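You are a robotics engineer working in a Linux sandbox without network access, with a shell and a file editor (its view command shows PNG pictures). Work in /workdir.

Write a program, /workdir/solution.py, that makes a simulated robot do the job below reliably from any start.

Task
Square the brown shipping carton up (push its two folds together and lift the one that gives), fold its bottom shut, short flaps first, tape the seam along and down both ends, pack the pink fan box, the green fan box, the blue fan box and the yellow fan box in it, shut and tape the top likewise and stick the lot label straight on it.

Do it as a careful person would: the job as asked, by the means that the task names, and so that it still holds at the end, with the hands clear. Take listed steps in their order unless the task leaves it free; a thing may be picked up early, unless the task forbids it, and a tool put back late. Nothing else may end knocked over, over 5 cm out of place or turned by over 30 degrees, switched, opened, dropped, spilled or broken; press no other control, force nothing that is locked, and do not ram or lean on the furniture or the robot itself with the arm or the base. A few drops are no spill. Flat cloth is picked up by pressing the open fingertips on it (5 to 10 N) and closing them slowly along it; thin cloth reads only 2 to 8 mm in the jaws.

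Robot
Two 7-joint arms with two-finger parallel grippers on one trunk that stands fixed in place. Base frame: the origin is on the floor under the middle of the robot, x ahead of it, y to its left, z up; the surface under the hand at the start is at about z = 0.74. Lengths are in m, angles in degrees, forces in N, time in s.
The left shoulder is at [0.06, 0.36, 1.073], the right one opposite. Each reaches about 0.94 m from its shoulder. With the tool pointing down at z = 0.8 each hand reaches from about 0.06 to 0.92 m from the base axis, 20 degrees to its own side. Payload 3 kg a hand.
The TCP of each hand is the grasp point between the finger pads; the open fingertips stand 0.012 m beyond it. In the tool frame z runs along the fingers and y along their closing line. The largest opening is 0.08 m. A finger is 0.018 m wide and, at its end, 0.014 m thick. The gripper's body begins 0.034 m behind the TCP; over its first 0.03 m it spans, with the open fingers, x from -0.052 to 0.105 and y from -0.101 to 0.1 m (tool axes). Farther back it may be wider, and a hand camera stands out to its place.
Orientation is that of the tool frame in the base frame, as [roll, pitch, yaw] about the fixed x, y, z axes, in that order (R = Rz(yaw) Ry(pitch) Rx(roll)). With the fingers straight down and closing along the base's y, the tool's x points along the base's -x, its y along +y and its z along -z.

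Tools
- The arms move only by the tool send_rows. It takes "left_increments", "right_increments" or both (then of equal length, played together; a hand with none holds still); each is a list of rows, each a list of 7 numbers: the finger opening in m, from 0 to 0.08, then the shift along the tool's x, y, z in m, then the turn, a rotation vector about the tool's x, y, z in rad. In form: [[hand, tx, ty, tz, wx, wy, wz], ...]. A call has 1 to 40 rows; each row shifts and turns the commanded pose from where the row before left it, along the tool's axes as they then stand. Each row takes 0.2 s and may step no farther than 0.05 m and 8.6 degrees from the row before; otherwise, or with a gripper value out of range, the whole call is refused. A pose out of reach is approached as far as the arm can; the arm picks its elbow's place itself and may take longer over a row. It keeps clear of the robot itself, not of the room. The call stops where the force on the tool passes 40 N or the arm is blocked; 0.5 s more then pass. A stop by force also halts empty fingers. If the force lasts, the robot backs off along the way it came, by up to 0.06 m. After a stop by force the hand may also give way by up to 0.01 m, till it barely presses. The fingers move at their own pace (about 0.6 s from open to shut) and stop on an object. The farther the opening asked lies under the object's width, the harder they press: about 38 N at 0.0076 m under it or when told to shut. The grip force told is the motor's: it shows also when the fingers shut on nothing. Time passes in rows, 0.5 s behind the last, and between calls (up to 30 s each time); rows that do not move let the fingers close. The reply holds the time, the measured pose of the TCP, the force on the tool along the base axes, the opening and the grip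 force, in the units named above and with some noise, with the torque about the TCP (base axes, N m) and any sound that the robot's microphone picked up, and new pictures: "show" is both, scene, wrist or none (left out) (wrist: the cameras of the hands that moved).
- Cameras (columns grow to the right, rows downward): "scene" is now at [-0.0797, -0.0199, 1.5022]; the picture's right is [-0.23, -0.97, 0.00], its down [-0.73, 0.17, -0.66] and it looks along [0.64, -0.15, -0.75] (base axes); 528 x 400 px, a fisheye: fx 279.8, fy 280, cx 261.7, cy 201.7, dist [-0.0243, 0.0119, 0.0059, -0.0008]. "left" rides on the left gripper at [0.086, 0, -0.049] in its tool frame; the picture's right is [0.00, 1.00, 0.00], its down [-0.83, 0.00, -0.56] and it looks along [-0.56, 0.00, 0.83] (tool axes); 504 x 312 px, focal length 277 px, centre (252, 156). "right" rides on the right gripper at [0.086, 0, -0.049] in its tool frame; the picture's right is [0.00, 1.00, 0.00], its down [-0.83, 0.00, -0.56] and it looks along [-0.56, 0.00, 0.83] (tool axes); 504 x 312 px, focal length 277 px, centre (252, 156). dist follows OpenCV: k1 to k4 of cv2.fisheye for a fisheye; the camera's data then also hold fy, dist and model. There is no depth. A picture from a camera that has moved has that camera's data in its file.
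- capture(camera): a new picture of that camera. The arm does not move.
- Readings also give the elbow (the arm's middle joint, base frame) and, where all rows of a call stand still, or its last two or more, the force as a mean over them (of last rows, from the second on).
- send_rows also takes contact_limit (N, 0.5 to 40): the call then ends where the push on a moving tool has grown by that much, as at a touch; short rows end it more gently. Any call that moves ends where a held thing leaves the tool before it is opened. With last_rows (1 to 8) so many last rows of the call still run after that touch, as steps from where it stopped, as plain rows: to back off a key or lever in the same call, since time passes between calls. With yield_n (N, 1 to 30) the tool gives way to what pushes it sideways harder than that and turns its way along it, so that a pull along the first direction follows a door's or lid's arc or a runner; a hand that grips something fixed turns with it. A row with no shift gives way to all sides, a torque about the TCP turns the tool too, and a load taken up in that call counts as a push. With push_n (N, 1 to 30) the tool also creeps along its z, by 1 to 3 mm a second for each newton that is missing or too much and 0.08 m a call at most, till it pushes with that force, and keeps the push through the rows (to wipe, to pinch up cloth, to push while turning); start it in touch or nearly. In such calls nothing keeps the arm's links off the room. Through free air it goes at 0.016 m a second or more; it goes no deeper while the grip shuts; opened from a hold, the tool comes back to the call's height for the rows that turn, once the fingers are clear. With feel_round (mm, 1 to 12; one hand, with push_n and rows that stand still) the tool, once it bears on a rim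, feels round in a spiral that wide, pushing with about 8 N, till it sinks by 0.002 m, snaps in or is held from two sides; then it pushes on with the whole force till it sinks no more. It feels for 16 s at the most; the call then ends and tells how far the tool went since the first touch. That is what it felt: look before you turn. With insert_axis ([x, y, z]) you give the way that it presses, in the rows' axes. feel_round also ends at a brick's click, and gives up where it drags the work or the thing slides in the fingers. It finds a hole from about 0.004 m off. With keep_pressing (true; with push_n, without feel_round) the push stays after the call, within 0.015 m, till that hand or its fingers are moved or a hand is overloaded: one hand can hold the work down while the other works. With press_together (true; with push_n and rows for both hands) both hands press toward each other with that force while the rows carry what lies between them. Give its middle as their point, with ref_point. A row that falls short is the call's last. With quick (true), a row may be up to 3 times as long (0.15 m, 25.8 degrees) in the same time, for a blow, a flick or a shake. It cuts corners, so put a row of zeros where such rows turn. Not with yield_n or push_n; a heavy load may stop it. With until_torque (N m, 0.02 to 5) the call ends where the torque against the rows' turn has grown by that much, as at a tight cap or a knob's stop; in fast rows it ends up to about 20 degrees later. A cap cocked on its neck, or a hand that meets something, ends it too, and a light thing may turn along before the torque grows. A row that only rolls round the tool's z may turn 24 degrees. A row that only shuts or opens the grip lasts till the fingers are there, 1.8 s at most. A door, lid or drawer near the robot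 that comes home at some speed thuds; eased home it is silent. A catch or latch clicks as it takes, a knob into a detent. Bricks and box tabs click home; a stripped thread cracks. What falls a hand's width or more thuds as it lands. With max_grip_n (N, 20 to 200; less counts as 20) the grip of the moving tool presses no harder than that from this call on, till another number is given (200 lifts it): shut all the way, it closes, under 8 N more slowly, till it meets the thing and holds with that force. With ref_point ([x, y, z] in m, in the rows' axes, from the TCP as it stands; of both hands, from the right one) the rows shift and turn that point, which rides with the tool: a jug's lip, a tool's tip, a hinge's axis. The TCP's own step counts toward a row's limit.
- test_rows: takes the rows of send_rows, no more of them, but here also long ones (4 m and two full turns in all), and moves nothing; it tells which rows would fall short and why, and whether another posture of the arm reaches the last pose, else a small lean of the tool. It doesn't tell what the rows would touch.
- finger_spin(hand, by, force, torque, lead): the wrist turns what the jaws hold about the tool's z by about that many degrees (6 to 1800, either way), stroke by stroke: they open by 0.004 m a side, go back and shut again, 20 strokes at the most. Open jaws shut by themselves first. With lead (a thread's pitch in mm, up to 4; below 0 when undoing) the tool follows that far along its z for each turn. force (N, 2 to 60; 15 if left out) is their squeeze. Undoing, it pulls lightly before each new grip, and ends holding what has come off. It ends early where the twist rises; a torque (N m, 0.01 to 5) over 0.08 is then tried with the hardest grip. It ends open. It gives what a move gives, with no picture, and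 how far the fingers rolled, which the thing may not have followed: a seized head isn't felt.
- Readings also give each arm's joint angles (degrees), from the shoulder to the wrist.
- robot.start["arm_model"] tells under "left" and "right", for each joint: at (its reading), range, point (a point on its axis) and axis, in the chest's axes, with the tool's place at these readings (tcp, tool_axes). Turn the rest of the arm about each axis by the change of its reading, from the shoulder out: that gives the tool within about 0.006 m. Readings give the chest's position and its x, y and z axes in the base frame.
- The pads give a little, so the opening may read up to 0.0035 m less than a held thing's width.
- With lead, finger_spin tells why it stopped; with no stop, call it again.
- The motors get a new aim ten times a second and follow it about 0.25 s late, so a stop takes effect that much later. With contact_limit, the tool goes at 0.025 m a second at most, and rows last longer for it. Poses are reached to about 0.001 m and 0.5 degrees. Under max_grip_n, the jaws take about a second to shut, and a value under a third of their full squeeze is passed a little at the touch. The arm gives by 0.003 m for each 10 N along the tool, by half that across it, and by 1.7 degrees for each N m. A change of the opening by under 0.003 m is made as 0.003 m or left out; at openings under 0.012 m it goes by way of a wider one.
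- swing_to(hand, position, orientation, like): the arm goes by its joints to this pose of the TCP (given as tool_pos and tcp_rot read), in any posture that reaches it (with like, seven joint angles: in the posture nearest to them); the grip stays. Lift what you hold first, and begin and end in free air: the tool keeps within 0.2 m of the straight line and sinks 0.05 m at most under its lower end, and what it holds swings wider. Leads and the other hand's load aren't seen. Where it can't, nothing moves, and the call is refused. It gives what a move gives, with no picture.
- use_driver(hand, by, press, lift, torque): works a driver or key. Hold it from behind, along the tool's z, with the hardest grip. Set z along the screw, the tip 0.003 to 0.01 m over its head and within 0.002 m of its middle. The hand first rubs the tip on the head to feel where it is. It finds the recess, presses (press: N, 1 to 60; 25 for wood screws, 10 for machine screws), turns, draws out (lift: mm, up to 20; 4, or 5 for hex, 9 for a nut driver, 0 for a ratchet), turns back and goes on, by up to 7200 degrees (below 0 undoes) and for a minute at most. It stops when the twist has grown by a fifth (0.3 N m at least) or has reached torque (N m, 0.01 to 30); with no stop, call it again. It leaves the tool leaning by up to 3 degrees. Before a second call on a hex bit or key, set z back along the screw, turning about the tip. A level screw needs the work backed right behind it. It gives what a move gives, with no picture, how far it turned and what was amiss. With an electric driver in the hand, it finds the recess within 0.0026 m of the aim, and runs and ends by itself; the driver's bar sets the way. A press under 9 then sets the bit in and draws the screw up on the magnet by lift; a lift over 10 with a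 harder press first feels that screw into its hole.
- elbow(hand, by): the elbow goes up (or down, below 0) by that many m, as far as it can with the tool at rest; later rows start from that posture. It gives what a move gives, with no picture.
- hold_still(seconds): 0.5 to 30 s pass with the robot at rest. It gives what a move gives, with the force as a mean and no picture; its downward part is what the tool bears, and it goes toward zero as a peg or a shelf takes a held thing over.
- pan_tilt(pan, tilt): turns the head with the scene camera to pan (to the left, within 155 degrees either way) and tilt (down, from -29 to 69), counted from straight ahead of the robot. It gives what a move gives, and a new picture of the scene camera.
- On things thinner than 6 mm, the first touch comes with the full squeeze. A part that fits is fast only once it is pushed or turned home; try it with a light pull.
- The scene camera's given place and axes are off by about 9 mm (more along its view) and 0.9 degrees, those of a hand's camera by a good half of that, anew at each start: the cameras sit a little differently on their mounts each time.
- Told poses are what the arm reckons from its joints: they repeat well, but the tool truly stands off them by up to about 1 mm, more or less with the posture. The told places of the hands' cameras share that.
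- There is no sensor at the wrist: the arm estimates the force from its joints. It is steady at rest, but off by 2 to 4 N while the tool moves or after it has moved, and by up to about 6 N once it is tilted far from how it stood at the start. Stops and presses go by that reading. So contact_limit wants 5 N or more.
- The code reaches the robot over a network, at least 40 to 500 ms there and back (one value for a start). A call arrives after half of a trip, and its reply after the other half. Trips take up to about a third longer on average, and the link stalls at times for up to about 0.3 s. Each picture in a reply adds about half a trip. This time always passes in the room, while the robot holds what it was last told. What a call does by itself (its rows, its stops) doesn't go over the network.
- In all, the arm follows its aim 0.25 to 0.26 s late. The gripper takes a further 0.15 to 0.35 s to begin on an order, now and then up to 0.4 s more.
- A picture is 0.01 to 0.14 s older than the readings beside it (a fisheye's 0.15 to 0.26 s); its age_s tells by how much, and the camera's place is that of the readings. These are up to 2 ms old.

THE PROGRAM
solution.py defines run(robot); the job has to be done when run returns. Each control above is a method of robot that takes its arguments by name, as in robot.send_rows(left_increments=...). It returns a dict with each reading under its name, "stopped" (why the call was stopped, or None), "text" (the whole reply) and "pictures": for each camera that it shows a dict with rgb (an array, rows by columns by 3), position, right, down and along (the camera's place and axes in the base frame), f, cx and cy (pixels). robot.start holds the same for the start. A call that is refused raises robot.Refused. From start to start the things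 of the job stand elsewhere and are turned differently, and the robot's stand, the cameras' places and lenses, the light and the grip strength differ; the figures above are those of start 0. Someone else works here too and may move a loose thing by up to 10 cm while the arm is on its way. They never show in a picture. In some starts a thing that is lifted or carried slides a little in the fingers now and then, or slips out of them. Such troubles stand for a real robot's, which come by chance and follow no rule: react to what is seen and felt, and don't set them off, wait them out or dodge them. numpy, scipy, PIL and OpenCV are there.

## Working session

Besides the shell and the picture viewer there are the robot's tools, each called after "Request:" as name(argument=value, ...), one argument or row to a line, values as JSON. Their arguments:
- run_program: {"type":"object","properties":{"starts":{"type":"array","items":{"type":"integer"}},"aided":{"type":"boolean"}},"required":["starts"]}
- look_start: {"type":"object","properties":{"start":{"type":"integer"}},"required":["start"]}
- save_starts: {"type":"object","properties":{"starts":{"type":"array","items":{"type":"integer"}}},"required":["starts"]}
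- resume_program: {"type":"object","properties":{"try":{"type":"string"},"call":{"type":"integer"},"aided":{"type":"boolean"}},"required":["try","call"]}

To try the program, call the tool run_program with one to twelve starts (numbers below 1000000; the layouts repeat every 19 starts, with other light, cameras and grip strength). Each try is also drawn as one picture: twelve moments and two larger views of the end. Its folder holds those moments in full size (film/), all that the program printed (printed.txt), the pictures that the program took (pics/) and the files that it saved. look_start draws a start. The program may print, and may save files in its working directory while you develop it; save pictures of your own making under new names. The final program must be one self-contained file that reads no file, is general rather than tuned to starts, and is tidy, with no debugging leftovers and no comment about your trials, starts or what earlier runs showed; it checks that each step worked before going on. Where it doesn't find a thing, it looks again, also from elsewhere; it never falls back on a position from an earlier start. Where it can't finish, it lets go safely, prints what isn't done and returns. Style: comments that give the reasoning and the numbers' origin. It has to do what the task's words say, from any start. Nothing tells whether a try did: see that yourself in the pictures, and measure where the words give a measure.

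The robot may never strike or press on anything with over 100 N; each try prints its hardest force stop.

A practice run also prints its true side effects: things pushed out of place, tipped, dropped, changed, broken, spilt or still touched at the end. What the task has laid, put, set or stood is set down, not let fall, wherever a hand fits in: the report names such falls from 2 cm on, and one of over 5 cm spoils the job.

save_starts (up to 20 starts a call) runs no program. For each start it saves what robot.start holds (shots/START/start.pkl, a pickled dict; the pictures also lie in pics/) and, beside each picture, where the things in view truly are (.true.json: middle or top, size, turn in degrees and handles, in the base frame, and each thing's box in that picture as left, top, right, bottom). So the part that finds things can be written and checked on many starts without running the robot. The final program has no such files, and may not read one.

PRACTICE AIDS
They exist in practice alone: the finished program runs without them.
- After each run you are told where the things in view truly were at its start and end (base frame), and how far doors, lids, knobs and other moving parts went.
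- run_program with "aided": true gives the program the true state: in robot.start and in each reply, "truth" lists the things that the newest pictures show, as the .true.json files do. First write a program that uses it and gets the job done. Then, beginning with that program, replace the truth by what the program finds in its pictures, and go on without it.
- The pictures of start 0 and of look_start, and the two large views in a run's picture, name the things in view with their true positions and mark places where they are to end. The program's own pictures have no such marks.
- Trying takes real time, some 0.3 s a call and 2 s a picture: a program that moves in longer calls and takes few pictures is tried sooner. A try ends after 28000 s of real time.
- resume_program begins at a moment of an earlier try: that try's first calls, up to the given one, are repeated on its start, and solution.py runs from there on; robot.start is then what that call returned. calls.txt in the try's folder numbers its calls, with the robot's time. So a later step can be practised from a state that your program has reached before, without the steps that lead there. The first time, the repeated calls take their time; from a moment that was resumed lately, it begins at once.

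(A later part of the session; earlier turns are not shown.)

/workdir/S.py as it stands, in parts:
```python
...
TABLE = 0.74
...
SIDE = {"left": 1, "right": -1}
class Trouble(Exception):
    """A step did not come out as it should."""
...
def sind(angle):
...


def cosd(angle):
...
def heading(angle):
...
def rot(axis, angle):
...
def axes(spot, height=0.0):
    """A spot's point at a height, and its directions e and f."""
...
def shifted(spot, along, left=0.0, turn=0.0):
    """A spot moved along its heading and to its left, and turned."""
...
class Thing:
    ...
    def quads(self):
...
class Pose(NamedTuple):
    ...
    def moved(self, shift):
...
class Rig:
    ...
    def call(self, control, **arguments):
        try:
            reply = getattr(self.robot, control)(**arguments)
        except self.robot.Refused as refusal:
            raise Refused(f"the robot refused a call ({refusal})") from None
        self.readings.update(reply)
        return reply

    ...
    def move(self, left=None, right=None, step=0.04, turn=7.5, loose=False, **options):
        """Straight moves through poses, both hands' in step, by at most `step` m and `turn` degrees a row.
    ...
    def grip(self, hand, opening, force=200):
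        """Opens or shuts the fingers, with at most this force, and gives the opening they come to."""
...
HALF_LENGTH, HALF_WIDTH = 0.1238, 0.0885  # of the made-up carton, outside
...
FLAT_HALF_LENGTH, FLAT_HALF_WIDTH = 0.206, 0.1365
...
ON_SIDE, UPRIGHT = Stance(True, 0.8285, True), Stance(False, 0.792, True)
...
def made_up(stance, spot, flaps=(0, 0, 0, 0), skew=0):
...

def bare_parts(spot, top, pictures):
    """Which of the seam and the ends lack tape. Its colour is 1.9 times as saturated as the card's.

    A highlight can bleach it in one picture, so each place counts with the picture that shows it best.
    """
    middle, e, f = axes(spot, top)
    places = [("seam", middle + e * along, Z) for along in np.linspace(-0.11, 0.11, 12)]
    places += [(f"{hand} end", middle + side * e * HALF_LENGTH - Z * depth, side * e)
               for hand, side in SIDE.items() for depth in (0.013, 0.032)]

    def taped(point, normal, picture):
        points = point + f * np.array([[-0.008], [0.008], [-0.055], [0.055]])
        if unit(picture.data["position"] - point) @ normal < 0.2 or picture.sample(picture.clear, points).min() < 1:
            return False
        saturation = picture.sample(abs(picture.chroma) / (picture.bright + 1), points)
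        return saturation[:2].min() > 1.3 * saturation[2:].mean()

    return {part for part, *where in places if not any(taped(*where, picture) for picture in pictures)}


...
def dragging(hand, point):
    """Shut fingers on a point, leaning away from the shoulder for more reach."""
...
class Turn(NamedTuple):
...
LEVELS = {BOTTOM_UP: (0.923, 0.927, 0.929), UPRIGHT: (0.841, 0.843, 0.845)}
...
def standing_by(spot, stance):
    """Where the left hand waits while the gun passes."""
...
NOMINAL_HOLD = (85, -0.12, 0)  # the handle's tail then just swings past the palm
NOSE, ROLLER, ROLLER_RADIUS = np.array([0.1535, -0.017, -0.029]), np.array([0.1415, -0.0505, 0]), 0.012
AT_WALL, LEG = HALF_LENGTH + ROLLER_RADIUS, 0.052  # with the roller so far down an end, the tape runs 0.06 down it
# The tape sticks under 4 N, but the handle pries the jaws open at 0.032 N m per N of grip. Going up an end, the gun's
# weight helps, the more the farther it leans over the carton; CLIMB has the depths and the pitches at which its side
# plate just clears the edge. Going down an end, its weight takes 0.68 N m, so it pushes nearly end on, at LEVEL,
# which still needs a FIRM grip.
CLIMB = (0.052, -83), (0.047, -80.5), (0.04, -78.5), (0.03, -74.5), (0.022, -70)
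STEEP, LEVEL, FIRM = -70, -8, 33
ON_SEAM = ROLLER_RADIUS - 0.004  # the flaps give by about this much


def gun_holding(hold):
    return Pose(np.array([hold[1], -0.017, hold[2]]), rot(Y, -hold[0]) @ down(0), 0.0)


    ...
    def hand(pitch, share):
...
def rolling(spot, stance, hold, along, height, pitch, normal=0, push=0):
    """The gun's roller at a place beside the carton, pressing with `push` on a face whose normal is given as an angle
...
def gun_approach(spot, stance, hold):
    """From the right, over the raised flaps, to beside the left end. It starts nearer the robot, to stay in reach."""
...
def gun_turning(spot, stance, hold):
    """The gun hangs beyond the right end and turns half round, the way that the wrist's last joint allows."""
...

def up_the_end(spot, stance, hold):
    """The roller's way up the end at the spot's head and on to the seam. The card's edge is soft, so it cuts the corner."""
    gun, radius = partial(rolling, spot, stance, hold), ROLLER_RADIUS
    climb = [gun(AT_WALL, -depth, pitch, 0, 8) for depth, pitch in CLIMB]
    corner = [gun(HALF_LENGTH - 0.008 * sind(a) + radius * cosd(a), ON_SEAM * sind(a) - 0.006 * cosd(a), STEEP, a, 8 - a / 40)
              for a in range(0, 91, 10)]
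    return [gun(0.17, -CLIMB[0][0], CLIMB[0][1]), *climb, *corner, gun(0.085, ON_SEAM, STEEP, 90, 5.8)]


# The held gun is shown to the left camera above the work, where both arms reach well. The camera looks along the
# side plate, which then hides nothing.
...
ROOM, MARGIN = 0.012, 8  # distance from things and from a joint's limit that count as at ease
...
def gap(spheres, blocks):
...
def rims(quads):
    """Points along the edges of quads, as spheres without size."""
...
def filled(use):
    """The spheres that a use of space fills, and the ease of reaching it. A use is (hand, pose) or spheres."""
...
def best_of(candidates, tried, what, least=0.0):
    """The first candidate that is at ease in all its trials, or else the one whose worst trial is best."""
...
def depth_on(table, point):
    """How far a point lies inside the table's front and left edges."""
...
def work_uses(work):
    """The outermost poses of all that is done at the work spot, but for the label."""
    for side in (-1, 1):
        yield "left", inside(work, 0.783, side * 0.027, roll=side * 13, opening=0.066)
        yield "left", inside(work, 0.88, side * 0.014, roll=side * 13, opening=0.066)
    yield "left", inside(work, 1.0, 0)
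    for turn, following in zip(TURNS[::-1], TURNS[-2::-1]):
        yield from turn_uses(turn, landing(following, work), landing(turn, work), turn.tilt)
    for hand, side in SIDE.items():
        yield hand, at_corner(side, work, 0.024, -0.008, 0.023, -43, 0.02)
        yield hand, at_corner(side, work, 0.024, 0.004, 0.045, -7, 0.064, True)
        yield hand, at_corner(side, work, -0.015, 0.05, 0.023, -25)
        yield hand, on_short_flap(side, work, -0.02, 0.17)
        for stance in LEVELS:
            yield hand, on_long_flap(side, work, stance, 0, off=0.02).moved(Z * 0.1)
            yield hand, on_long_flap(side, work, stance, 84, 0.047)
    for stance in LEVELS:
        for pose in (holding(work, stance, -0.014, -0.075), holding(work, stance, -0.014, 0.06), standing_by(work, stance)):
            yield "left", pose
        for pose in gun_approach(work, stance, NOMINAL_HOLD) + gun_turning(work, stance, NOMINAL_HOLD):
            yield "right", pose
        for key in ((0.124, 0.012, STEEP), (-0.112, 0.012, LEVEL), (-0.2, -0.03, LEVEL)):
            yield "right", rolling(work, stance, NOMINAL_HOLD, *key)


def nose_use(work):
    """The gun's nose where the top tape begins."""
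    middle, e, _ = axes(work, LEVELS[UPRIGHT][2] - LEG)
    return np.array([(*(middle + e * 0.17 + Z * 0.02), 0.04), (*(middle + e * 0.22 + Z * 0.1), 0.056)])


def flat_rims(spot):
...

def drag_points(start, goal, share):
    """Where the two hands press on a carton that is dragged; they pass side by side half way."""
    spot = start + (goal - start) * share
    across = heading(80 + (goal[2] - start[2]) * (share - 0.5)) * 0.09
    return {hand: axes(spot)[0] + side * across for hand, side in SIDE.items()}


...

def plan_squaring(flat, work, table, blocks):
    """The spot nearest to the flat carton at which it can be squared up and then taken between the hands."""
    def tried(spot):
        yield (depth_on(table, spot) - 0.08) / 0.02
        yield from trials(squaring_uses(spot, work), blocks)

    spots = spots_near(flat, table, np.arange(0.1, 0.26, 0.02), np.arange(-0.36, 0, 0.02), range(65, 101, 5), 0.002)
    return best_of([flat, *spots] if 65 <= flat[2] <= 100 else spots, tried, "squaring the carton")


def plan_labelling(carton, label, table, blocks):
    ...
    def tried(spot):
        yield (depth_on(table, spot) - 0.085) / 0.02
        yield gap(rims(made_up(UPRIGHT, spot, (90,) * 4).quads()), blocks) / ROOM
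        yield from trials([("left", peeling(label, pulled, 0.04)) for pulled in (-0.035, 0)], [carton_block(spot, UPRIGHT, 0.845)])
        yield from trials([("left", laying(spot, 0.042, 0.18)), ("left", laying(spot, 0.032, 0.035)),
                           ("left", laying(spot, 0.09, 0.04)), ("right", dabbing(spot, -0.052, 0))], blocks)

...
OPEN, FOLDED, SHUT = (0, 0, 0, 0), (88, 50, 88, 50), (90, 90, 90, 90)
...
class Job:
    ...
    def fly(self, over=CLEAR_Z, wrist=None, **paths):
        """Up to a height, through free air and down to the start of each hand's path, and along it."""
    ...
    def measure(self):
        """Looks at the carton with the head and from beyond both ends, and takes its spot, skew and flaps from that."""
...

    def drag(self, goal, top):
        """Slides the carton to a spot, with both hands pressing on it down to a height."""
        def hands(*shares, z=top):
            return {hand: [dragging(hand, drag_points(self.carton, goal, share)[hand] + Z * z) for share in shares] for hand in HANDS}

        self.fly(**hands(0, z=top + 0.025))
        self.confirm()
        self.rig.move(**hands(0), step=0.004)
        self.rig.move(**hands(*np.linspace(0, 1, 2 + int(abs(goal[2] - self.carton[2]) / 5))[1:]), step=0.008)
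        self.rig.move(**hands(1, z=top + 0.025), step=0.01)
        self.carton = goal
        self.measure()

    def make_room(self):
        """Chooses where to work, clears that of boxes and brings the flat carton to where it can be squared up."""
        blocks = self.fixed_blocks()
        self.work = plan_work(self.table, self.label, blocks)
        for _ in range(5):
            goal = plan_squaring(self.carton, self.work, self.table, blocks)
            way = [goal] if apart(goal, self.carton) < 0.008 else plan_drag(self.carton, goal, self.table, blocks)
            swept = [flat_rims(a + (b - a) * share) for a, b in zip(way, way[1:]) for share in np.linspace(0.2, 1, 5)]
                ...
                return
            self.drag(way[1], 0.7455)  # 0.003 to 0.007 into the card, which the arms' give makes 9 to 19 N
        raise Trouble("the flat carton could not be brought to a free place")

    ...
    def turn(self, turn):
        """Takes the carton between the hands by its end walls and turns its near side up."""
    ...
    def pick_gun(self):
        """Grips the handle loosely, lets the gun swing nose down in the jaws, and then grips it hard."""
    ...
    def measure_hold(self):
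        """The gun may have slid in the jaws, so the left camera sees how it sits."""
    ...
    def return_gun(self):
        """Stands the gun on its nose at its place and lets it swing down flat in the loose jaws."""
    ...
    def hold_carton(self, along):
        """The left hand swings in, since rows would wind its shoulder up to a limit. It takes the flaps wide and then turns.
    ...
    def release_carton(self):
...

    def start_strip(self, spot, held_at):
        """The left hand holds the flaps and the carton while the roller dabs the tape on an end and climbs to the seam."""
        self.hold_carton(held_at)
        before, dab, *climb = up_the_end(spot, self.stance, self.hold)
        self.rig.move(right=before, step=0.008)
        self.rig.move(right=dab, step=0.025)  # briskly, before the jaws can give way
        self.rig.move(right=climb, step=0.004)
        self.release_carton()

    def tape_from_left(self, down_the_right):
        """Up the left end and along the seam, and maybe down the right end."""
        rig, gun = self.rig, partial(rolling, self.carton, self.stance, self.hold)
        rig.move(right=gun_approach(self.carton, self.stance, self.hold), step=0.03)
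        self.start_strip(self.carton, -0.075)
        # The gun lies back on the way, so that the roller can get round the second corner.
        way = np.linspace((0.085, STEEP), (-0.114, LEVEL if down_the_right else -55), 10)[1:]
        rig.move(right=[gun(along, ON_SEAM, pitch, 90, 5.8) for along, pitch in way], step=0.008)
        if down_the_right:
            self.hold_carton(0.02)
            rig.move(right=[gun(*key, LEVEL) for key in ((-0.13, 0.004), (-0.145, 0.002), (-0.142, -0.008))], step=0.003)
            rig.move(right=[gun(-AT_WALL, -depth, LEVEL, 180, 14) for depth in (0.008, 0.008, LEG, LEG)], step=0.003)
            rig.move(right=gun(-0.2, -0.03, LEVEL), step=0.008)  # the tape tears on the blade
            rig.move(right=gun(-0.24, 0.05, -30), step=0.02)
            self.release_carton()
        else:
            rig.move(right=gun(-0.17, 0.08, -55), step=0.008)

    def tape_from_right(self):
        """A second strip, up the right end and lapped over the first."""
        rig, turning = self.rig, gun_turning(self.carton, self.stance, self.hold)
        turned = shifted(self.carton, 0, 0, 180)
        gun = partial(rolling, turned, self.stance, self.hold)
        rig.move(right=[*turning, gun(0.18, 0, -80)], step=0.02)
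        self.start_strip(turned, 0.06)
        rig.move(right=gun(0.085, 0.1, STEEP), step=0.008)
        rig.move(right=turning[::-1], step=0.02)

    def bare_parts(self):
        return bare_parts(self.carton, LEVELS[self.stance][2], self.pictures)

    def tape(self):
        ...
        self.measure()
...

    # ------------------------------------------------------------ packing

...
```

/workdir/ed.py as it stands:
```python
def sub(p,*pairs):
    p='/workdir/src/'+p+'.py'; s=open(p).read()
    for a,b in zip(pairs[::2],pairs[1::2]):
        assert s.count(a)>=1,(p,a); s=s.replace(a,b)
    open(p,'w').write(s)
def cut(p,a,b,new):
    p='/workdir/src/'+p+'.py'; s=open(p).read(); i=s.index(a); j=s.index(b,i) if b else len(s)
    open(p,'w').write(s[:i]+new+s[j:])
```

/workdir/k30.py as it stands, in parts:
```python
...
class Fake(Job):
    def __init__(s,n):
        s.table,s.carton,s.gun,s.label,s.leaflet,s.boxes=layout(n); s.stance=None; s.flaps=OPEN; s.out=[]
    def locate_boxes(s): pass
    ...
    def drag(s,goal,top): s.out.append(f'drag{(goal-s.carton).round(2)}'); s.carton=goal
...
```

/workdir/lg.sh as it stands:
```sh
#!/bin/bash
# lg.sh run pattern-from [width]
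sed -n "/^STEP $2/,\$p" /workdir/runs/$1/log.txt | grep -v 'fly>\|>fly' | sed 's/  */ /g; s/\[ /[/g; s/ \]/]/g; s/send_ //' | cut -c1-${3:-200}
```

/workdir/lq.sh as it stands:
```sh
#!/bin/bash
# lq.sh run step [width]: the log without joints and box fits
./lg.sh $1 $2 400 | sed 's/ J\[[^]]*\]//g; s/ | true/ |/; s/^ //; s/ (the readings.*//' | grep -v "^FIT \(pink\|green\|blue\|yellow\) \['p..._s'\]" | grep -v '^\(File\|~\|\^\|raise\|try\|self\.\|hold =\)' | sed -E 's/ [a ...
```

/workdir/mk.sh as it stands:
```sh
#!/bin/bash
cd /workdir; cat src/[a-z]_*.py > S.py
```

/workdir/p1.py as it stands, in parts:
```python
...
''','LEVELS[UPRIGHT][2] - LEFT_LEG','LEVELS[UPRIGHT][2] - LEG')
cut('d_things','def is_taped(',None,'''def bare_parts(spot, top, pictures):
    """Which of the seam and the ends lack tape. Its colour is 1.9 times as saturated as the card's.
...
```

```bash
cd /workdir && cat > p4.py <<'EOF'
from ed import *
cut('e_poses','AT_WALL, LEG =','def gun_holding','''# The tape sticks under 4 N, but the handle pries the jaws open at 0.032 N m per N of grip. Going up an end, the gun's
# weight helps, the more the farther it leans over the carton; going down, it would hinder. So each end gets a strip that
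# starts low on it. CLIMB has the roller's depths, each with the lean at which the gun's side plate just clears the edge.
CLIMB = (0.05, 11), (0.047, 14), (0.04, 16.5), (0.03, 21), (0.022, 25.5)
STEEP = -70  # the gun's pitch at the corner
ON_SEAM = ROLLER_RADIUS - 0.004  # the flaps give by about this much


''')
cut('e_poses','def up_the_end','# The held gun is shown','''def on_end(spot, stance, hold, depth, lean, push=8):
    """The roller on the end at the spot's head. Each N of push leans the gun by 0.69 degrees more than the hand."""
    return rolling(spot, stance, hold, HALF_LENGTH + ROLLER_RADIUS, -depth, lean - 90 - 0.69 * push, 0, push)


def up_the_end(spot, stance, hold):
    """The roller's way up that end and on to the seam. The card's edge is soft, so it cuts the corner."""
    gun = partial(rolling, spot, stance, hold)
    corner = [gun(HALF_LENGTH - 0.008 * sind(a) + ROLLER_RADIUS * cosd(a), ON_SEAM * sind(a) - 0.006 * cosd(a), STEEP, a, 8 - a / 40)
              for a in range(0, 91, 10)]
    return [*[on_end(spot, stance, hold, *key) for key in CLIMB], *corner, gun(0.085, ON_SEAM, STEEP, 90, 5.8)]


''')
sub('f_plan','''        for key in ((0.124, 0.012, STEEP), (-0.112, 0.012, LEVEL), (-0.2, -0.03, LEVEL)):
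            yield "right", rolling(work, stance, NOMINAL_HOLD, *key)
''','''        yield "right", rolling(work, stance, NOMINAL_HOLD, -0.114, ON_SEAM, -55)
        for spot, key in itertools.product((work, shifted(work, 0, 0, 180)), (CLIMB[0], CLIMB[-1])):
            yield "right", on_end(spot, stance, NOMINAL_HOLD, *key)
''','''def nose_use(work):
    """The gun's nose where the top tape begins."""
    middle, e, _ = axes(work, LEVELS[UPRIGHT][2] - LEG)
    return np.array([(*(middle + e * 0.17 + Z * 0.02), 0.04), (*(middle + e * 0.22 + Z * 0.1), 0.056)])
''','''def nose_use(work):
    """The gun's nose and roll where the top strips begin."""
    middle, e, _ = axes(work, LEVELS[UPRIGHT][2] - CLIMB[0][0])
    return np.array([(*(middle + side * e * out + Z * up), radius) for side in (1, -1)
                     for out, up, radius in ((0.17, 0.02, 0.04), (0.22, 0.1, 0.056))])
''')
sub('c_rig','self.readings.update(reply)','self.readings.update(reply, heard=reply.get("heard") or "")')
sub('d_things','def bare_parts(spot, top, pictures):','def bare_parts(spot, top, leg, pictures):','for depth in (0.013, 0.032)]','for depth in np.arange(0.013, leg, 0.019)]',
 'Which of the seam and the ends lack tape. Its colour','Which of the seam and the ends, down to `leg`, lack tape. Its colour')
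cut('g_job','    def start_strip','    # ------------------------------------------------------------ packing','''    def start_strip(self, spot, held_at):
        """The left hand holds the flaps and the carton while the roller sticks the tape on an end and climbs to the seam."""
        rig, held = self.rig, (spot, self.stance, self.hold)
        self.hold_carton(held_at)
        rig.move(right=rolling(*held, 0.17, -CLIMB[0][0], -83), step=0.008)
        for push in (7, 9, 11, 12.5, 14, 15.5):  # tape that sticks is heard coming off the roll
            rig.move(right=on_end(*held, *CLIMB[0], push), step=0.004)
            if "rip" in rig.readings["heard"]:
                break
        rig.move(right=up_the_end(*held), step=0.004)
        self.release_carton()

    def tape_from_left(self):
        """Up the left end and along the seam; lifting the gun then tears the tape on its blade."""
        rig, gun = self.rig, partial(rolling, self.carton, self.stance, self.hold)
        rig.move(right=gun_approach(self.carton, self.stance, self.hold), step=0.03)
        self.start_strip(self.carton, -0.075)
        way = np.linspace((0.085, STEEP), (-0.114, -55), 10)[1:]
        rig.move(right=[gun(along, ON_SEAM, pitch, 90, 5.8) for along, pitch in way], step=0.008)
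        rig.move(right=gun(-0.17, 0.08, -55), step=0.008)
        self.flaps = SHUT

    def tape_from_right(self):
        """Up the right end and lapped over the first strip."""
        rig, turning = self.rig, gun_turning(self.carton, self.stance, self.hold)
        turned = shifted(self.carton, 0, 0, 180)
        gun = partial(rolling, turned, self.stance, self.hold)
        rig.move(right=[*turning, gun(0.18, 0, -80)], step=0.02)
        self.start_strip(turned, 0.06)
        rig.move(right=gun(0.085, 0.1, STEEP), step=0.008)
        rig.move(right=turning[::-1], step=0.02)

    def tape(self):
        """Tapes till nothing is bare. The tape should run 0.06 down the ends; if it twice has not, 0.04 will do."""
        for leg in (0.06, 0.06, 0.04, 0.04):
            bare = bare_parts(self.carton, LEVELS[self.stance][2], leg, self.pictures)
            if not bare and not self.gun_out:
                return
            self.pick_gun()
            self.rig.move(right=self.rig.aim["right"].moved(Z * 0.06), step=0.015)
            self.measure_hold()
            self.fly(left=standing_by(self.carton, self.stance), wrist=-175)
            if bare - {"right end"}:
                self.tape_from_left()
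            if "right end" in bare:
                self.tape_from_right()
            self.measure_hold()
            self.return_gun()
            self.measure()
        raise Trouble("the tape does not stick")

''')
EOF
python p4.py; ./mk.sh; grep -n "LEVEL\b\|FIRM\|LEG\b\|AT_WALL" S.py; rm works.pkl; time python k21.py
```

```text
0 W [ 0.52 -0.2  70.  ] 0.11 1 17 nose 0.114 0.1 | Q [ 0.52 -0.38 91.96] 1 0 0.0 |  K [0.02 0.2 ] 1.0
1 W [ 0.47 -0.18 80.  ] 0.15 1 17 nose 0.072 0.8 | Q [ 0.47 -0.23 90.71] 1 0 0.0 |  K [-0.03 -0.12] 6.2
2 W [ 0.6  -0.16 90.  ] 0.11 1 17 nose 0.067 0.5 | Q [ 0.65 -0.32 90.  ] 1 0 0.3 | [] K [ 0.02 -0.14] 5.1
3 W [ 0.47 -0.2  80.  ] 0.15 1 17 nose 0.094 1.6 | Q [ 0.51 -0.19 87.28] 1 0 0.0 |  K [0. 0.] 5.7
4 W [ 0.48 -0.18 80.  ] 0.13 1 17 nose 0.096 1.9 | Q [ 0.51 -0.14 90.  ] 1 0 0.1 | [] K [0. 0.] 3.3
5 W [ 0.58 -0.18 80.  ] 0.11 1 17 nose 0.11 0.4 | Q [ 0.65 -0.24 75.  ] 1 0 0.1 | [] K [0. 0.] 4.4
6 W [ 0.57 -0.18 80.  ] 0.11 1 17 nose 0.093 0.5 | Q [ 0.64 -0.22 95.  ] 1 0 0.2 | [] K [0. 0.] 1.7
7 W [ 0.5 -0.2 70. ] 0.13 1 17 nose 0.089 0.2 | Q [ 0.53 -0.34 95.  ] 1 0 0.2 | [] K [-0.01 -0.14] 3.2
8 W [ 0.52 -0.2  70.  ] 0.11 1 17 nose 0.108 0.1 | Q [ 0.59 -0.32 95.  ] 1 0 0.3 | [] K [0.01 0.24] 2.4
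9 W [ 0.5 -0.2 75. ] 0.11 1 17 nose 0.103 0.7 | Q [ 0.55 -0.18 85.  ] 1 0 0.2 | [] K [0. 0.] 4.4
10 W [ 0.52 -0.2  70.  ] 0.11 1 17 nose 0.101 0.1 | Q [ 0.58 -0.33 79.7 ] 1 0 0.0 |  K [ 0.01 -0.06] 4.0
11 W [ 0.51 -0.2  80.  ] 0.13 1 17 nose 0.092 1.0 | Q [ 0.54 -0.18 85.  ] 1 0 0.3 | [] K [0. 0.] 6.2
12 W [ 0.48 -0.2  75.  ] 0.11 1 17 nose 0.077 0.5 | Q [  0.51  -0.3  100.  ] 1 0 0.1 | [] K [ 0.02 -0.02] 1.3
13 W [ 0.5  -0.18 85.  ] 0.13 1 17 nose 0.084 2.0 | Q [ 0.53 -0.2  90.  ] 1 0 0.5 | [] K [0. 0.] 6.4
14 W [ 0.54 -0.2  85.  ] 0.11 1 17 nose 0.095 0.9 | Q [ 0.57 -0.2  90.  ] 1 0 0.2 | [] K [0. 0.] 4.4
15 W [ 0.56 -0.2  70.  ] 0.11 1 17 nose 0.104 0.2 | Q [ 0.57 -0.3  85.  ] 1 0 0.2 | [] K [ 0.01 -0.06] 1.8
16 W [ 0.43 -0.2  90.  ] 0.11 1 17 nose 0.091 1.6 | Q [  0.44  -0.04 100.  ] 1 0 0.6 | [] K [ 0.02 -0.04] 6.2
17 W [ 0.54 -0.16 75.  ] 0.11 1 17 nose 0.076 0.4 | Q [ 0.59 -0.28 95.  ] 1 0 0.4 | [] K [ 0.02 -0.04] 1.6
18 W [ 0.59 -0.16 80.  ] 0.11 1 17 nose 0.084 0.3 | Q [ 0.66 -0.24 90.  ] 1 0 0.3 | [] K [ 0.02 -0.06] 4.8
real	0m19.869s
user	0m19.602s
sys	0m0.137s
```

```bash
cd /workdir && cat > p4.py <<'EOF'
from ed import *
cut('f_plan','def drag_points','def plan_squaring','''def drag_points(start, goal, share, offset=(0, 0)):
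    """Where the two hands press on a carton that is dragged, about a point off its middle; they are abreast half way."""
    spot = shifted(start + (goal - start) * share, *offset)
    across = heading(80 + (goal[2] - start[2]) * (share - 0.5)) * 0.09
    return {hand: axes(spot)[0] + side * across for hand, side in SIDE.items()}


def press_trials(start, goal, top, offset, table):
    for share in (0, 1, 0.5):
        for hand, point in drag_points(start, goal, share, offset).items():
            yield depth_on(table, point) / 0.03
            yield filled((hand, dragging(hand, point + Z * top)))[1]


def plan_press(start, goal, table):
    """The offset nearest to the flat carton's middle at which both hands reach it all the way."""
    def tried(offset):
        for point in drag_points(start, goal, 0, offset).values():
            yield ([FLAT_HALF_LENGTH, FLAT_HALF_WIDTH] - abs((point - axes(start)[0]) @ rot(Z, start[2]))[:2]).min() / 0.035
        yield from press_trials(start, goal, TABLE, offset, table)

    offsets = itertools.product(np.arange(-5, 6) * 0.025, np.arange(-4, 5) * 0.025)
    return best_of(sorted(offsets, key=np.linalg.norm), tried, "the hands on the flat carton")


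def plan_drag(start, goal, table, blocks):
    """The spots through which the flat carton is dragged: straight, or by way of one where it has room to turn."""
    leeway = min(ROOM, gap(flat_rims(start), blocks) - 0.002)

    def tried(way):
        for a, b in zip(way, way[1:]):
            for share in np.linspace(0.1, 1, 10):
                yield (gap(flat_rims(a + (b - a) * share), blocks) - leeway) / 0.002 + 1
                yield min(depth_on(table, point) for point in drag_points(a, b, share).values()) / 0.03

    turning = [shifted((*start[:2], 0), x, y, start[2]) for x in np.arange(-0.16, 0.1, 0.02) for y in np.arange(-0.1, 0.11, 0.02)]
    turning.sort(key=lambda via: np.linalg.norm((via - start)[:2]) + np.linalg.norm((via - goal)[:2]))
    return best_of([[start, goal]] + [[start, via, goal] for via in turning], tried, "dragging the carton")


''')
sub('f_plan','''        yield gap(rims(made_up(UPRIGHT, spot, (90,) * 4).quads()), blocks) / ROOM
''','''        yield gap(rims(made_up(UPRIGHT, spot, (90,) * 4).quads()), blocks) / ROOM
        if spot is not carton:
            yield from press_trials(carton, spot, LEVELS[UPRIGHT][2], (0, 0), table)
''')
sub('g_job','def drag(self, goal, top):','def drag(self, goal, top, offset=(0, 0)):','drag_points(self.carton, goal, share)[hand]','drag_points(self.carton, goal, share, offset)[hand]',
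'''            self.drag(way[1], 0.7455)  # 0.003 to 0.007 into the card, which the arms' give makes 9 to 19 N
''','''            # The fingers are sent 0.003 to 0.007 into the card, which the arms' give makes 9 to 19 N.
            self.drag(way[1], 0.7455, plan_press(*way[:2], self.table))
''')
EOF
python p4.py; ./mk.sh; sed -i 's/def drag(s,goal,top): s.out.append(f.drag{(goal-s.carton).round(2)}.)/def drag(s,goal,top,o=(0,0)): s.out.append(f"drag{s.carton.round(2)}{(goal-s.carton).round(2)} o{np.round(o,3)} e{min(press_trials(s.carton,goal,top,o,s.table)):.1f}")/' k30.py; time python k30.py | sed 's/  */ /g; s/\[ /[/g; s/ \]/]/g'; python k21.py | sed 's/.* K/K/' | paste -sd' '
```

```text
K [0.02 0.2 ] 1.0 K [-0.03 -0.12] 6.2 K [ 0.02 -0.14] 5.1 K [0. 0.] 5.7 K [0. 0.] 3.3 K [0. 0.] 4.4 K [0. 0.] 1.7 K [-0.01 -0.14] 3.2 K [0.01 0.24] 2.4 K [0. 0.] 4.4 K [ 0.01 -0.06] 4.0 K [0. 0.] 6.2 K [ 0.02 -0.02] 1.3 K [0. 0.] 6.4 K [0. 0.] 4.4 K [ 0.01 -0.06] 1.8 K [ 0.02 -0.04] 6.2 K [ 0.02 -0.04] 1.6 K [ 0.02 -0.06] 4.8Traceback (most recent call last):
  File "/workdir/S.py", line 1912, in pack
    grip = self.pick_box(colour, lambda spot: plan_grip(spot, PACKING_GRIPS, self.blocks_around(colour)))
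  File "/workdir/k30.py", line 6, in pick_box
    def pick_box(s,c,choose): s.c=c; g=choose(s.boxes[c]); s.g=g; return g
                                       ~~~~~~^^^^^^^^^^^^
  File "/workdir/S.py", line 1912, in <lambda>
    grip = self.pick_box(colour, lambda spot: plan_grip(spot, PACKING_GRIPS, self.blocks_around(colour)))
                                              ~~~~~~~~~^^^^^^^^^^^^^^^^^^^^^^^^^^^^^^^^^^^^^^^^^^^^^^^^^
  File "/workdir/S.py", line 1264, in plan_grip
    return best_of(grips, lambda grip: grip_trials(box, grip, blocks), "the fingers at a fan box", least=0.45)
  File "/workdir/S.py", line 1105, in best_of
    raise NoRoom(f"there is no room for {what}")
S.NoRoom: there is no room for the fingers at a fan box

During handling of the above exception, another exception occurred:

Traceback (most recent call last):
  File "/workdir/k30.py", line 18, in <module>
    for c in BOX_COLOURS: j.pack(c)
                          ~~~~~~^^^
  File "/workdir/S.py", line 1915, in pack
    self.move_box(colour, rims(self.carton_shape().quads()))
                               ~~~~~~~~~~~~~~~~~^^
  File "/workdir/S.py", line 1451, in carton_shape
    return made_up(self.stance, self.carton, self.flaps, self.skew)
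                                                         ^^^^^^^^^
AttributeError: 'Fake' object has no attribute 'skew'

real	0m1.413s
user	0m1.460s
sys	0m0.084s
```

```bash
cd /workdir && sed -i 's/s.flaps=OPEN; s.out/s.flaps=OPEN; s.skew=0; s.out/' k30.py; time python k30.py | sed 's/  */ /g; s/\[ /[/g; s/ \]/]/g'
```

```text
0 g>0.48,0.05 p>0.60,0.20 [p] [g] [b] y12>0.81,0.14 [y] 1
1 p>0.42,0.29 g>0.60,0.32 [p] [g] [b] [y] 2
2 g>0.69,0.32 p>0.54,0.11 drag[0.73 -0.34 91.05][-0.08 0.02 -1.05] o[0.05 0.075] e2.2 [p] [g] [b] y>0.81,0.23 [y] 2
3 slide g [0.01 0.07] p>0.39,0.17 [p] g>0.42,0.11 [g] [b] [y] 3
4 p>0.42,0.20 drag[0.53 -0.16 89.87][-0.01 0.02 0.13] o[0. 0.] e3.8 [p] [g] [b] [y] 2
5 p>0.54,0.17 drag[0.66 -0.23 71.23][-0.01 -0.01 3.77] o[0. 0.] e3.7 [p] [g] [b] [y] 1
6 p>0.81,0.32 drag[0.71 -0.25 119.78][-0.07 0.03 -24.78] o[0. 0.] e2.2 [p] [g] [b] slide y [0.01 0.05] y>0.81,0.26 [y] 2
7 g>0.42,0.05 p>0.48,0.26 drag[0.57 -0.39 96.23][-0.05 0.05 -1.23] o[0. 0.025] e1.9 [p] [g] [b] [y] 1
8 g>0.48,0.05 p>0.66,0.20 drag[0.65 -0.38 104.9][-0.06 0.06 -9.9] o[0.05 0.] e1.4 [p] [g] [b] slide y [0.01 0.03] y>0.81,0.11 [y] 1
9 g>0.45,0.35 p>0.75,0.38 drag[0.56 -0.2 90.01][-0.01 0.02 -5.01] o[0. 0.] e3.7 [p] [g] [b] [y] 3
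10 g>0.45,0.11 p>0.66,0.26 [p] [g] [b] [y] 2
11 p>0.48,0.38 drag[0.6 -0.23 107.57][-0.06 0.05 -22.57] o[0. 0.] e3.8 [p] [g] [b] [y] 2
12 g>0.78,0.23 drag[0.5 -0.31 107.12][0.01 0.01 -7.12] o[0. 0.] e3.9 [p] [g] [b] [y] 1
13 g>0.42,0.35 p>0.42,0.14 drag[0.6 -0.24 95.01][-0.07 0.04 -5.01] o[0. 0.] e3.7 [p] [g] [b] slide y [0.07 0.] [y] 4
14 p>0.78,0.38 drag[0.61 -0.2 91.31][-0.03 0. -1.31] o[0. 0.] e3.7 [p] [g] [b] [y] 2
15 g>0.51,0.05 p>0.69,0.08 drag[0.59 -0.34 98.2][-0.02 0.04 -13.2] o[0. 0.] e3.2 [p] [g] [b] y>0.81,0.17 [y] 2
16 b12>0.57,0.26 g>0.42,0.35 p>0.75,0.29 drag[0.54 -0.16 176.][-0.1 0.12 -76.] o[0. 0.] e1.7 [p] [g] [b] [y] 4
17 p>0.48,0.29 drag[0.64 -0.31 92.66][-0.06 0.03 2.34] o[0. 0.] e1.4 [p] [g] [b] y-24>0.81,0.17 [y] 1
18 p>0.72,0.20 drag[0.69 -0.27 118.96][-0.03 0.03 -28.96] o[0. 0.] e2.2 [p] [g] [b] [y] 1
real	0m38.476s
user	0m37.953s
sys	0m0.458s
```

```bash
cd /workdir && ./dev.py 99 071_start4 13
```

```text
call ['389', '980.3', 's', 'send_rows'] 980.3
```

Request:
resume_program(
  try="071_start4",
  call=389,
  aided=true,
)

```text
start 4: the program ran to its end; ended at 1342 s after 122 calls; force stops 0; side effects: none; picture: runs/084_start4/film.png
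truly, at the start (base frame, m): brown shipping carton middle [0.545, -0.085, 0.742], turned -90.0 degrees; pink fan box middle [0.51, 0.115, 0.759], turned 0.0 degrees; brown shipping carton inside top [0.5, -0.085, 0.828], turned -90.0 degrees; green fan box middle [0.643, 0.307, 0.759], turned 76.0 degrees; blue fan box middle [0.512, 0.334, 0.759], turned 163.0 degrees; yellow fan box middle [0.744, 0.33, 0.759], turned -110.0 degrees; lot label middle [0.695, 0.13, 0.815], turned -90.0 degrees; brown shipping carton left wall middle [0.545, -0.05, 0.749], turned to 2.0 degrees (shut 90.0, open 0.0); brown shipping carton left bottom flap middle [0.455, -0.05, 0.749], turned to 0.0 degrees (shut 90.0, open 0.0); brown shipping carton front bottom flap middle [0.451, -0.085, 0.742], turned to 0.0 degrees (shut 90.0, open 0.0); brown shipping carton left top flap middle [0.635, -0.05, 0.749], turned to 0.0 degrees (shut 90.0, open 0.0); brown shipping carton back wall middle [0.545, -0.255, 0.752], turned to 178.0 degrees (shut 90.0, open 0.0); brown shipping carton front top flap middle [0.639, -0.085, 0.742], turned to 0.0 degrees (shut 90.0, open 0.0); brown shipping carton back bottom flap middle [0.451, -0.255, 0.752], turned to 0.0 degrees (shut 90.0, open 0.0); brown shipping carton back top flap middle [0.639, -0.255, 0.752], turned to 0.0 degrees (shut 90.0, open 0.0); label feeder middle [0.721, 0.13, 0.777], turned -90.0 degrees
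truly, at the end (base frame, m): brown shipping carton middle [0.561, -0.215, 0.792], turned -102.0 degrees; lot label middle [0.518, -0.215, 0.845], turned 168.0 degrees
truly, parts that move: brown shipping carton left wall turns from 90 (shut) to 0 (open) degrees: 2 at the start, 2 to 134.2 on the way, 87.8 at the end; brown shipping carton left bottom flap turns from 90 (shut) to 0 (open) degrees: 0 at the start, 0 to 151.3 on the way, 89.7 at the end; brown shipping carton front bottom flap turns from 90 (shut) to 0 (open) degrees: 0 at the start, 0 to 90.3 on the way, 90 at the end; brown shipping carton left top flap turns from 90 (shut) to 0 (open) degrees: 0 at the start, -0.1 to 95.5 on the way, 89.9 at the end; brown shipping carton back wall turns from 90 (shut) to 0 (open) degrees: 178 at the start, 45.8 to 178 on the way, 92.2 at the end; brown shipping carton front top flap turns from 90 (shut) to 0 (open) degrees: 0 at the start, 0 to 90.3 on the way, 90.2 at the end; brown shipping carton back bottom flap turns from 90 (shut) to 0 (open) degrees: 0 at the start, 0 to 90.3 on the way, 90 at the end; brown shipping carton back top flap turns from 90 (shut) to 0 (open) degrees: 0 at the start, -2.1 to 90.3 on the way, 90.2 at the end
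all steps done 1341.8
```

```bash
cd /workdir && ./lq.sh 084_start4 13 170 | grep -v "measure_hold\|sight_gun\|pick_gun\|return_gun"; python k38.py 084_start4
```

```text
STEP 13 fold the long top flaps 980.2 cpu 1 carton [0.4753 -0.2028 79.2981] work [0.478 -0.2 80.]
992.3 fold_long_top_flaps:1749 R [0.557 -0.245 0.917] F[0 1 -1] o0.060 
996.5 fold_long_top_flaps:1750 R [0.505 -0.234 0.859] F[-6 0 17] o0.060 
1000.9 fold_long_top_flaps:1751 L [0.364 -0.153 0.915] F[-1 4 0] o0.060 
1005.7 fold_long_top_flaps:1753 L [0.445 -0.172 0.867] F[-1 1 7] o0.060 
1016.7 hold_ release_long_flaps:1702 L [0.445 -0.172 0.867] F[-1 2 5] o0.060 R [0.505 -0.234 0.859] F[-3 2 15] o0.060 
1020.6 release_long_flaps:1704 L [0.437 -0.047 0.964] F[-1 2 -2] o0.060 R [0.511 -0.358 0.955] F[1 0 -1] o0.060 
1022.4 glide:1356 L [0.437 -0.047 1.1] F[1 2 -1] o0.060 R [0.511 -0.358 1.101] F[1 -1 -2] o0.060 
FIT card ['p000_s', 'p001_l', 'p002_r'] [0.4749 -0.2028 78.1816 -1.665 86.5333 49.2576 85.5594 54.9492] m0.89 n698 | [0.561, -0.216, 0.792] -102.0 90 bbf=90.0 btf=47.4 bw
STEP 14 tape the top 1031.1 cpu 1 carton [0.4749 -0.2028 78.1816] work [0.478 -0.2 80.]
FIT gun ['p003_r', 'p004_s'] [0.5881 -0.5158 10.4844] m0.90 n228 | [0.588, -0.515, 0.769] 10.0 0 
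FIT gun ['p005_r', 'p006_s'] [0.587 -0.5155 10.7681] m0.90 n118 | [0.588, -0.515, 0.769] 10.0 0 
1067.3 tape:1883 R [0.68 -0.514 1.069] F[-1 0 -5] o0.022 
FIT gun ['p007_l'] [82.3829 -0.1254 0.0031] m0.61 n73 | [0.36, -0.297, 1.179] 86.0 88 TRUEHOLD 82.5 -0.1252 0.0035
1094.0 tape_from_left:1859 R [0.509 -0.04 1.083] F[0 0 -4] o0.022 
1104.3 hold_carton:1838 L [0.461 -0.277 0.86] F[3 6 21] o0.080 
1105.8 start_strip:1848 R [0.51 -0.036 1.063] F[1 -1 -3] o0.022 
1109.5 start_strip:1850 R [0.5 -0.085 1.064] F[2 4 -4] o0.022 rip 
1118.3 start_strip:1853 R [0.482 -0.174 1.114] F[0 1 4] o0.023 rip, rip, rip 
1119.7 start_strip:1853 R [0.48 -0.181 1.114] F[1 1 3] o0.023 rip 
1121.0 release_carton:1841 L [0.459 -0.275 0.881] F[0 2 0] o0.080 
1124.0 glide:1356 L [0.328 -0.12 0.92] F[2 1 0] o0.080 rip 
1132.2 tape_from_left:1862 R [0.427 -0.445 1.085] F[0 0 1] o0.023 rip, rip, rip, rip, rip, rip 
1135.5 tape_from_left:1863 R [0.417 -0.492 1.163] F[0 0 -6] o0.022 
1143.1 tape_from_right:1871 R [0.436 -0.364 1.113] F[0 0 -5] o0.022 snap 
1151.7 hold_carton:1838 L [0.487 -0.146 0.859] F[2 6 22] o0.080 
1153.9 start_strip:1848 R [0.436 -0.368 1.065] F[0 0 -4] o0.022 
1157.7 start_strip:1850 R [0.447 -0.318 1.064] F[-2 -5 -6] o0.022 rip 
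1166.6 start_strip:1853 R [0.464 -0.229 1.115] F[0 -1 6] o0.022 rip, rip, rip 
1167.9 start_strip:1853 R [0.466 -0.221 1.115] F[0 -1 7] o0.022 
1169.1 release_carton:1841 L [0.486 -0.143 0.881] F[1 3 -2] o0.080 
1171.9 glide:1356 L [0.328 -0.12 0.921] F[2 1 -1] o0.080 
1175.5 tape_from_right:1873 R [0.464 -0.225 1.207] F[2 0 -4] o0.022 rip 
1183.3 tape_from_right:1874 R [0.438 -0.388 1.174] F[1 0 -6] o0.022 snap 
1189.8 glide:1356 L [0.327 -0.12 1.101] F[0 3 -3] o0.080 
FIT gun ['p008_l'] [81.6821 -0.1271 0.0037] m0.55 n66 | [0.363, -0.296, 1.176] 85.0 87 TRUEHOLD 82.0 -0.1268 0.0035
1224.9 glide:1356 R [0.468 -0.55 1.101] F[1 0 0] o0.050 
FIT card ['p009_s', 'p010_l', 'p011_r'] [0.4751 -0.2022 78.2591 -2.9738 89.7998 93.1596 90.6753 157.9037] m0.88 n671 | [0.561, -0.216, 0.792] -102.0 90 bbf=90.0 btf=90.3 
STEP 15 stick the label on 1230.1 cpu 2 carton [0.4751 -0.2022 78.2591] work [0.478 -0.2 80.]
FIT white ['p012_l', 'p013_s'] [0.6934 0.1298 0.1024] m1.00 n70 | [0.695, 0.13, 0.815] -90.0 0 
1243.4 glide:1356 L [0.533 0.129 1.099] F[0 3 -1] o0.080 
1258.2 peel_label:1968 L [0.642 0.13 0.828] F[-3 2 0] o0.040 
1260.7 peel_label:1969 L [0.645 0.13 0.836] F[2 4 14] o0.000 G44 
1266.7 peel_label:1970 L [0.684 0.129 0.917] F[-2 2 -4] o0.000 
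1269.0 peel_label:1971 L [0.653 0.129 0.976] F[0 2 -2] o0.000 
1270.7 glide:1356 L [0.653 0.13 1.099] F[1 4 -3] o0.000 
REFUSED swing_to the robot refused a call (it found no way there; nothing moved)
1287.5 stick_label:1978 L [0.518 -0.205 0.951] F[0 3 1] o0.000 
1293.5 stick_label:1981 L [0.525 -0.177 0.882] F[0 -2 1] o0.000 
1296.2 stick_label:1982 R [0.508 -0.259 0.871] F[1 0 0] o0.030 
1302.1 stick_label:1983 R [0.512 -0.237 0.86] F[-3 0 11] o0.030 
1304.7 stick_label:1984 L [0.525 -0.175 0.882] F[-1 2 1] o0.014 G0 
1309.5 stick_label:1985 L [0.537 -0.117 0.884] F[0 2 -2] o0.014 
1312.2 stick_label:1986 L [0.56 -0.01 1.004] F[-1 3 -2] o0.014 
1315.1 stick_label:1988 R [0.516 -0.217 0.86] F[-4 0 11] o0.029 
1317.9 stick_label:1988 R [0.52 -0.199 0.86] F[-3 -2 9] o0.030 
1320.8 stick_label:1988 R [0.524 -0.179 0.86] F[-4 0 11] o0.030 
1323.6 stick_label:1988 R [0.527 -0.164 0.86] F[-2 -1 11] o0.030 
1325.9 glide:1356 L [0.56 -0.01 1.098] F[1 3 -2] o0.014 R [0.526 -0.164 1.1] F[1 -1 -1] o0.030 
FIT card ['p014_s', 'p015_l', 'p016_r'] [0.4756 -0.2012 78.377 -2.41 87.7806 158.3347 87.1872 93.4047] m0.85 n669 | [0.561, -0.215, 0.792] -102.0 90 bbf=90.0 btf=90.2 bw=
FIT white ['p014_s', 'p015_l', 'p016_r'] [0.5172 -0.2155 77.8986] m1.00 n150 | [0.518, -0.215, 0.845] 168.0 0 
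STEP 16 clear the hands 1333.2 cpu 2 carton [0.4756 -0.2012 78.377] work [0.478 -0.2 80.]
```

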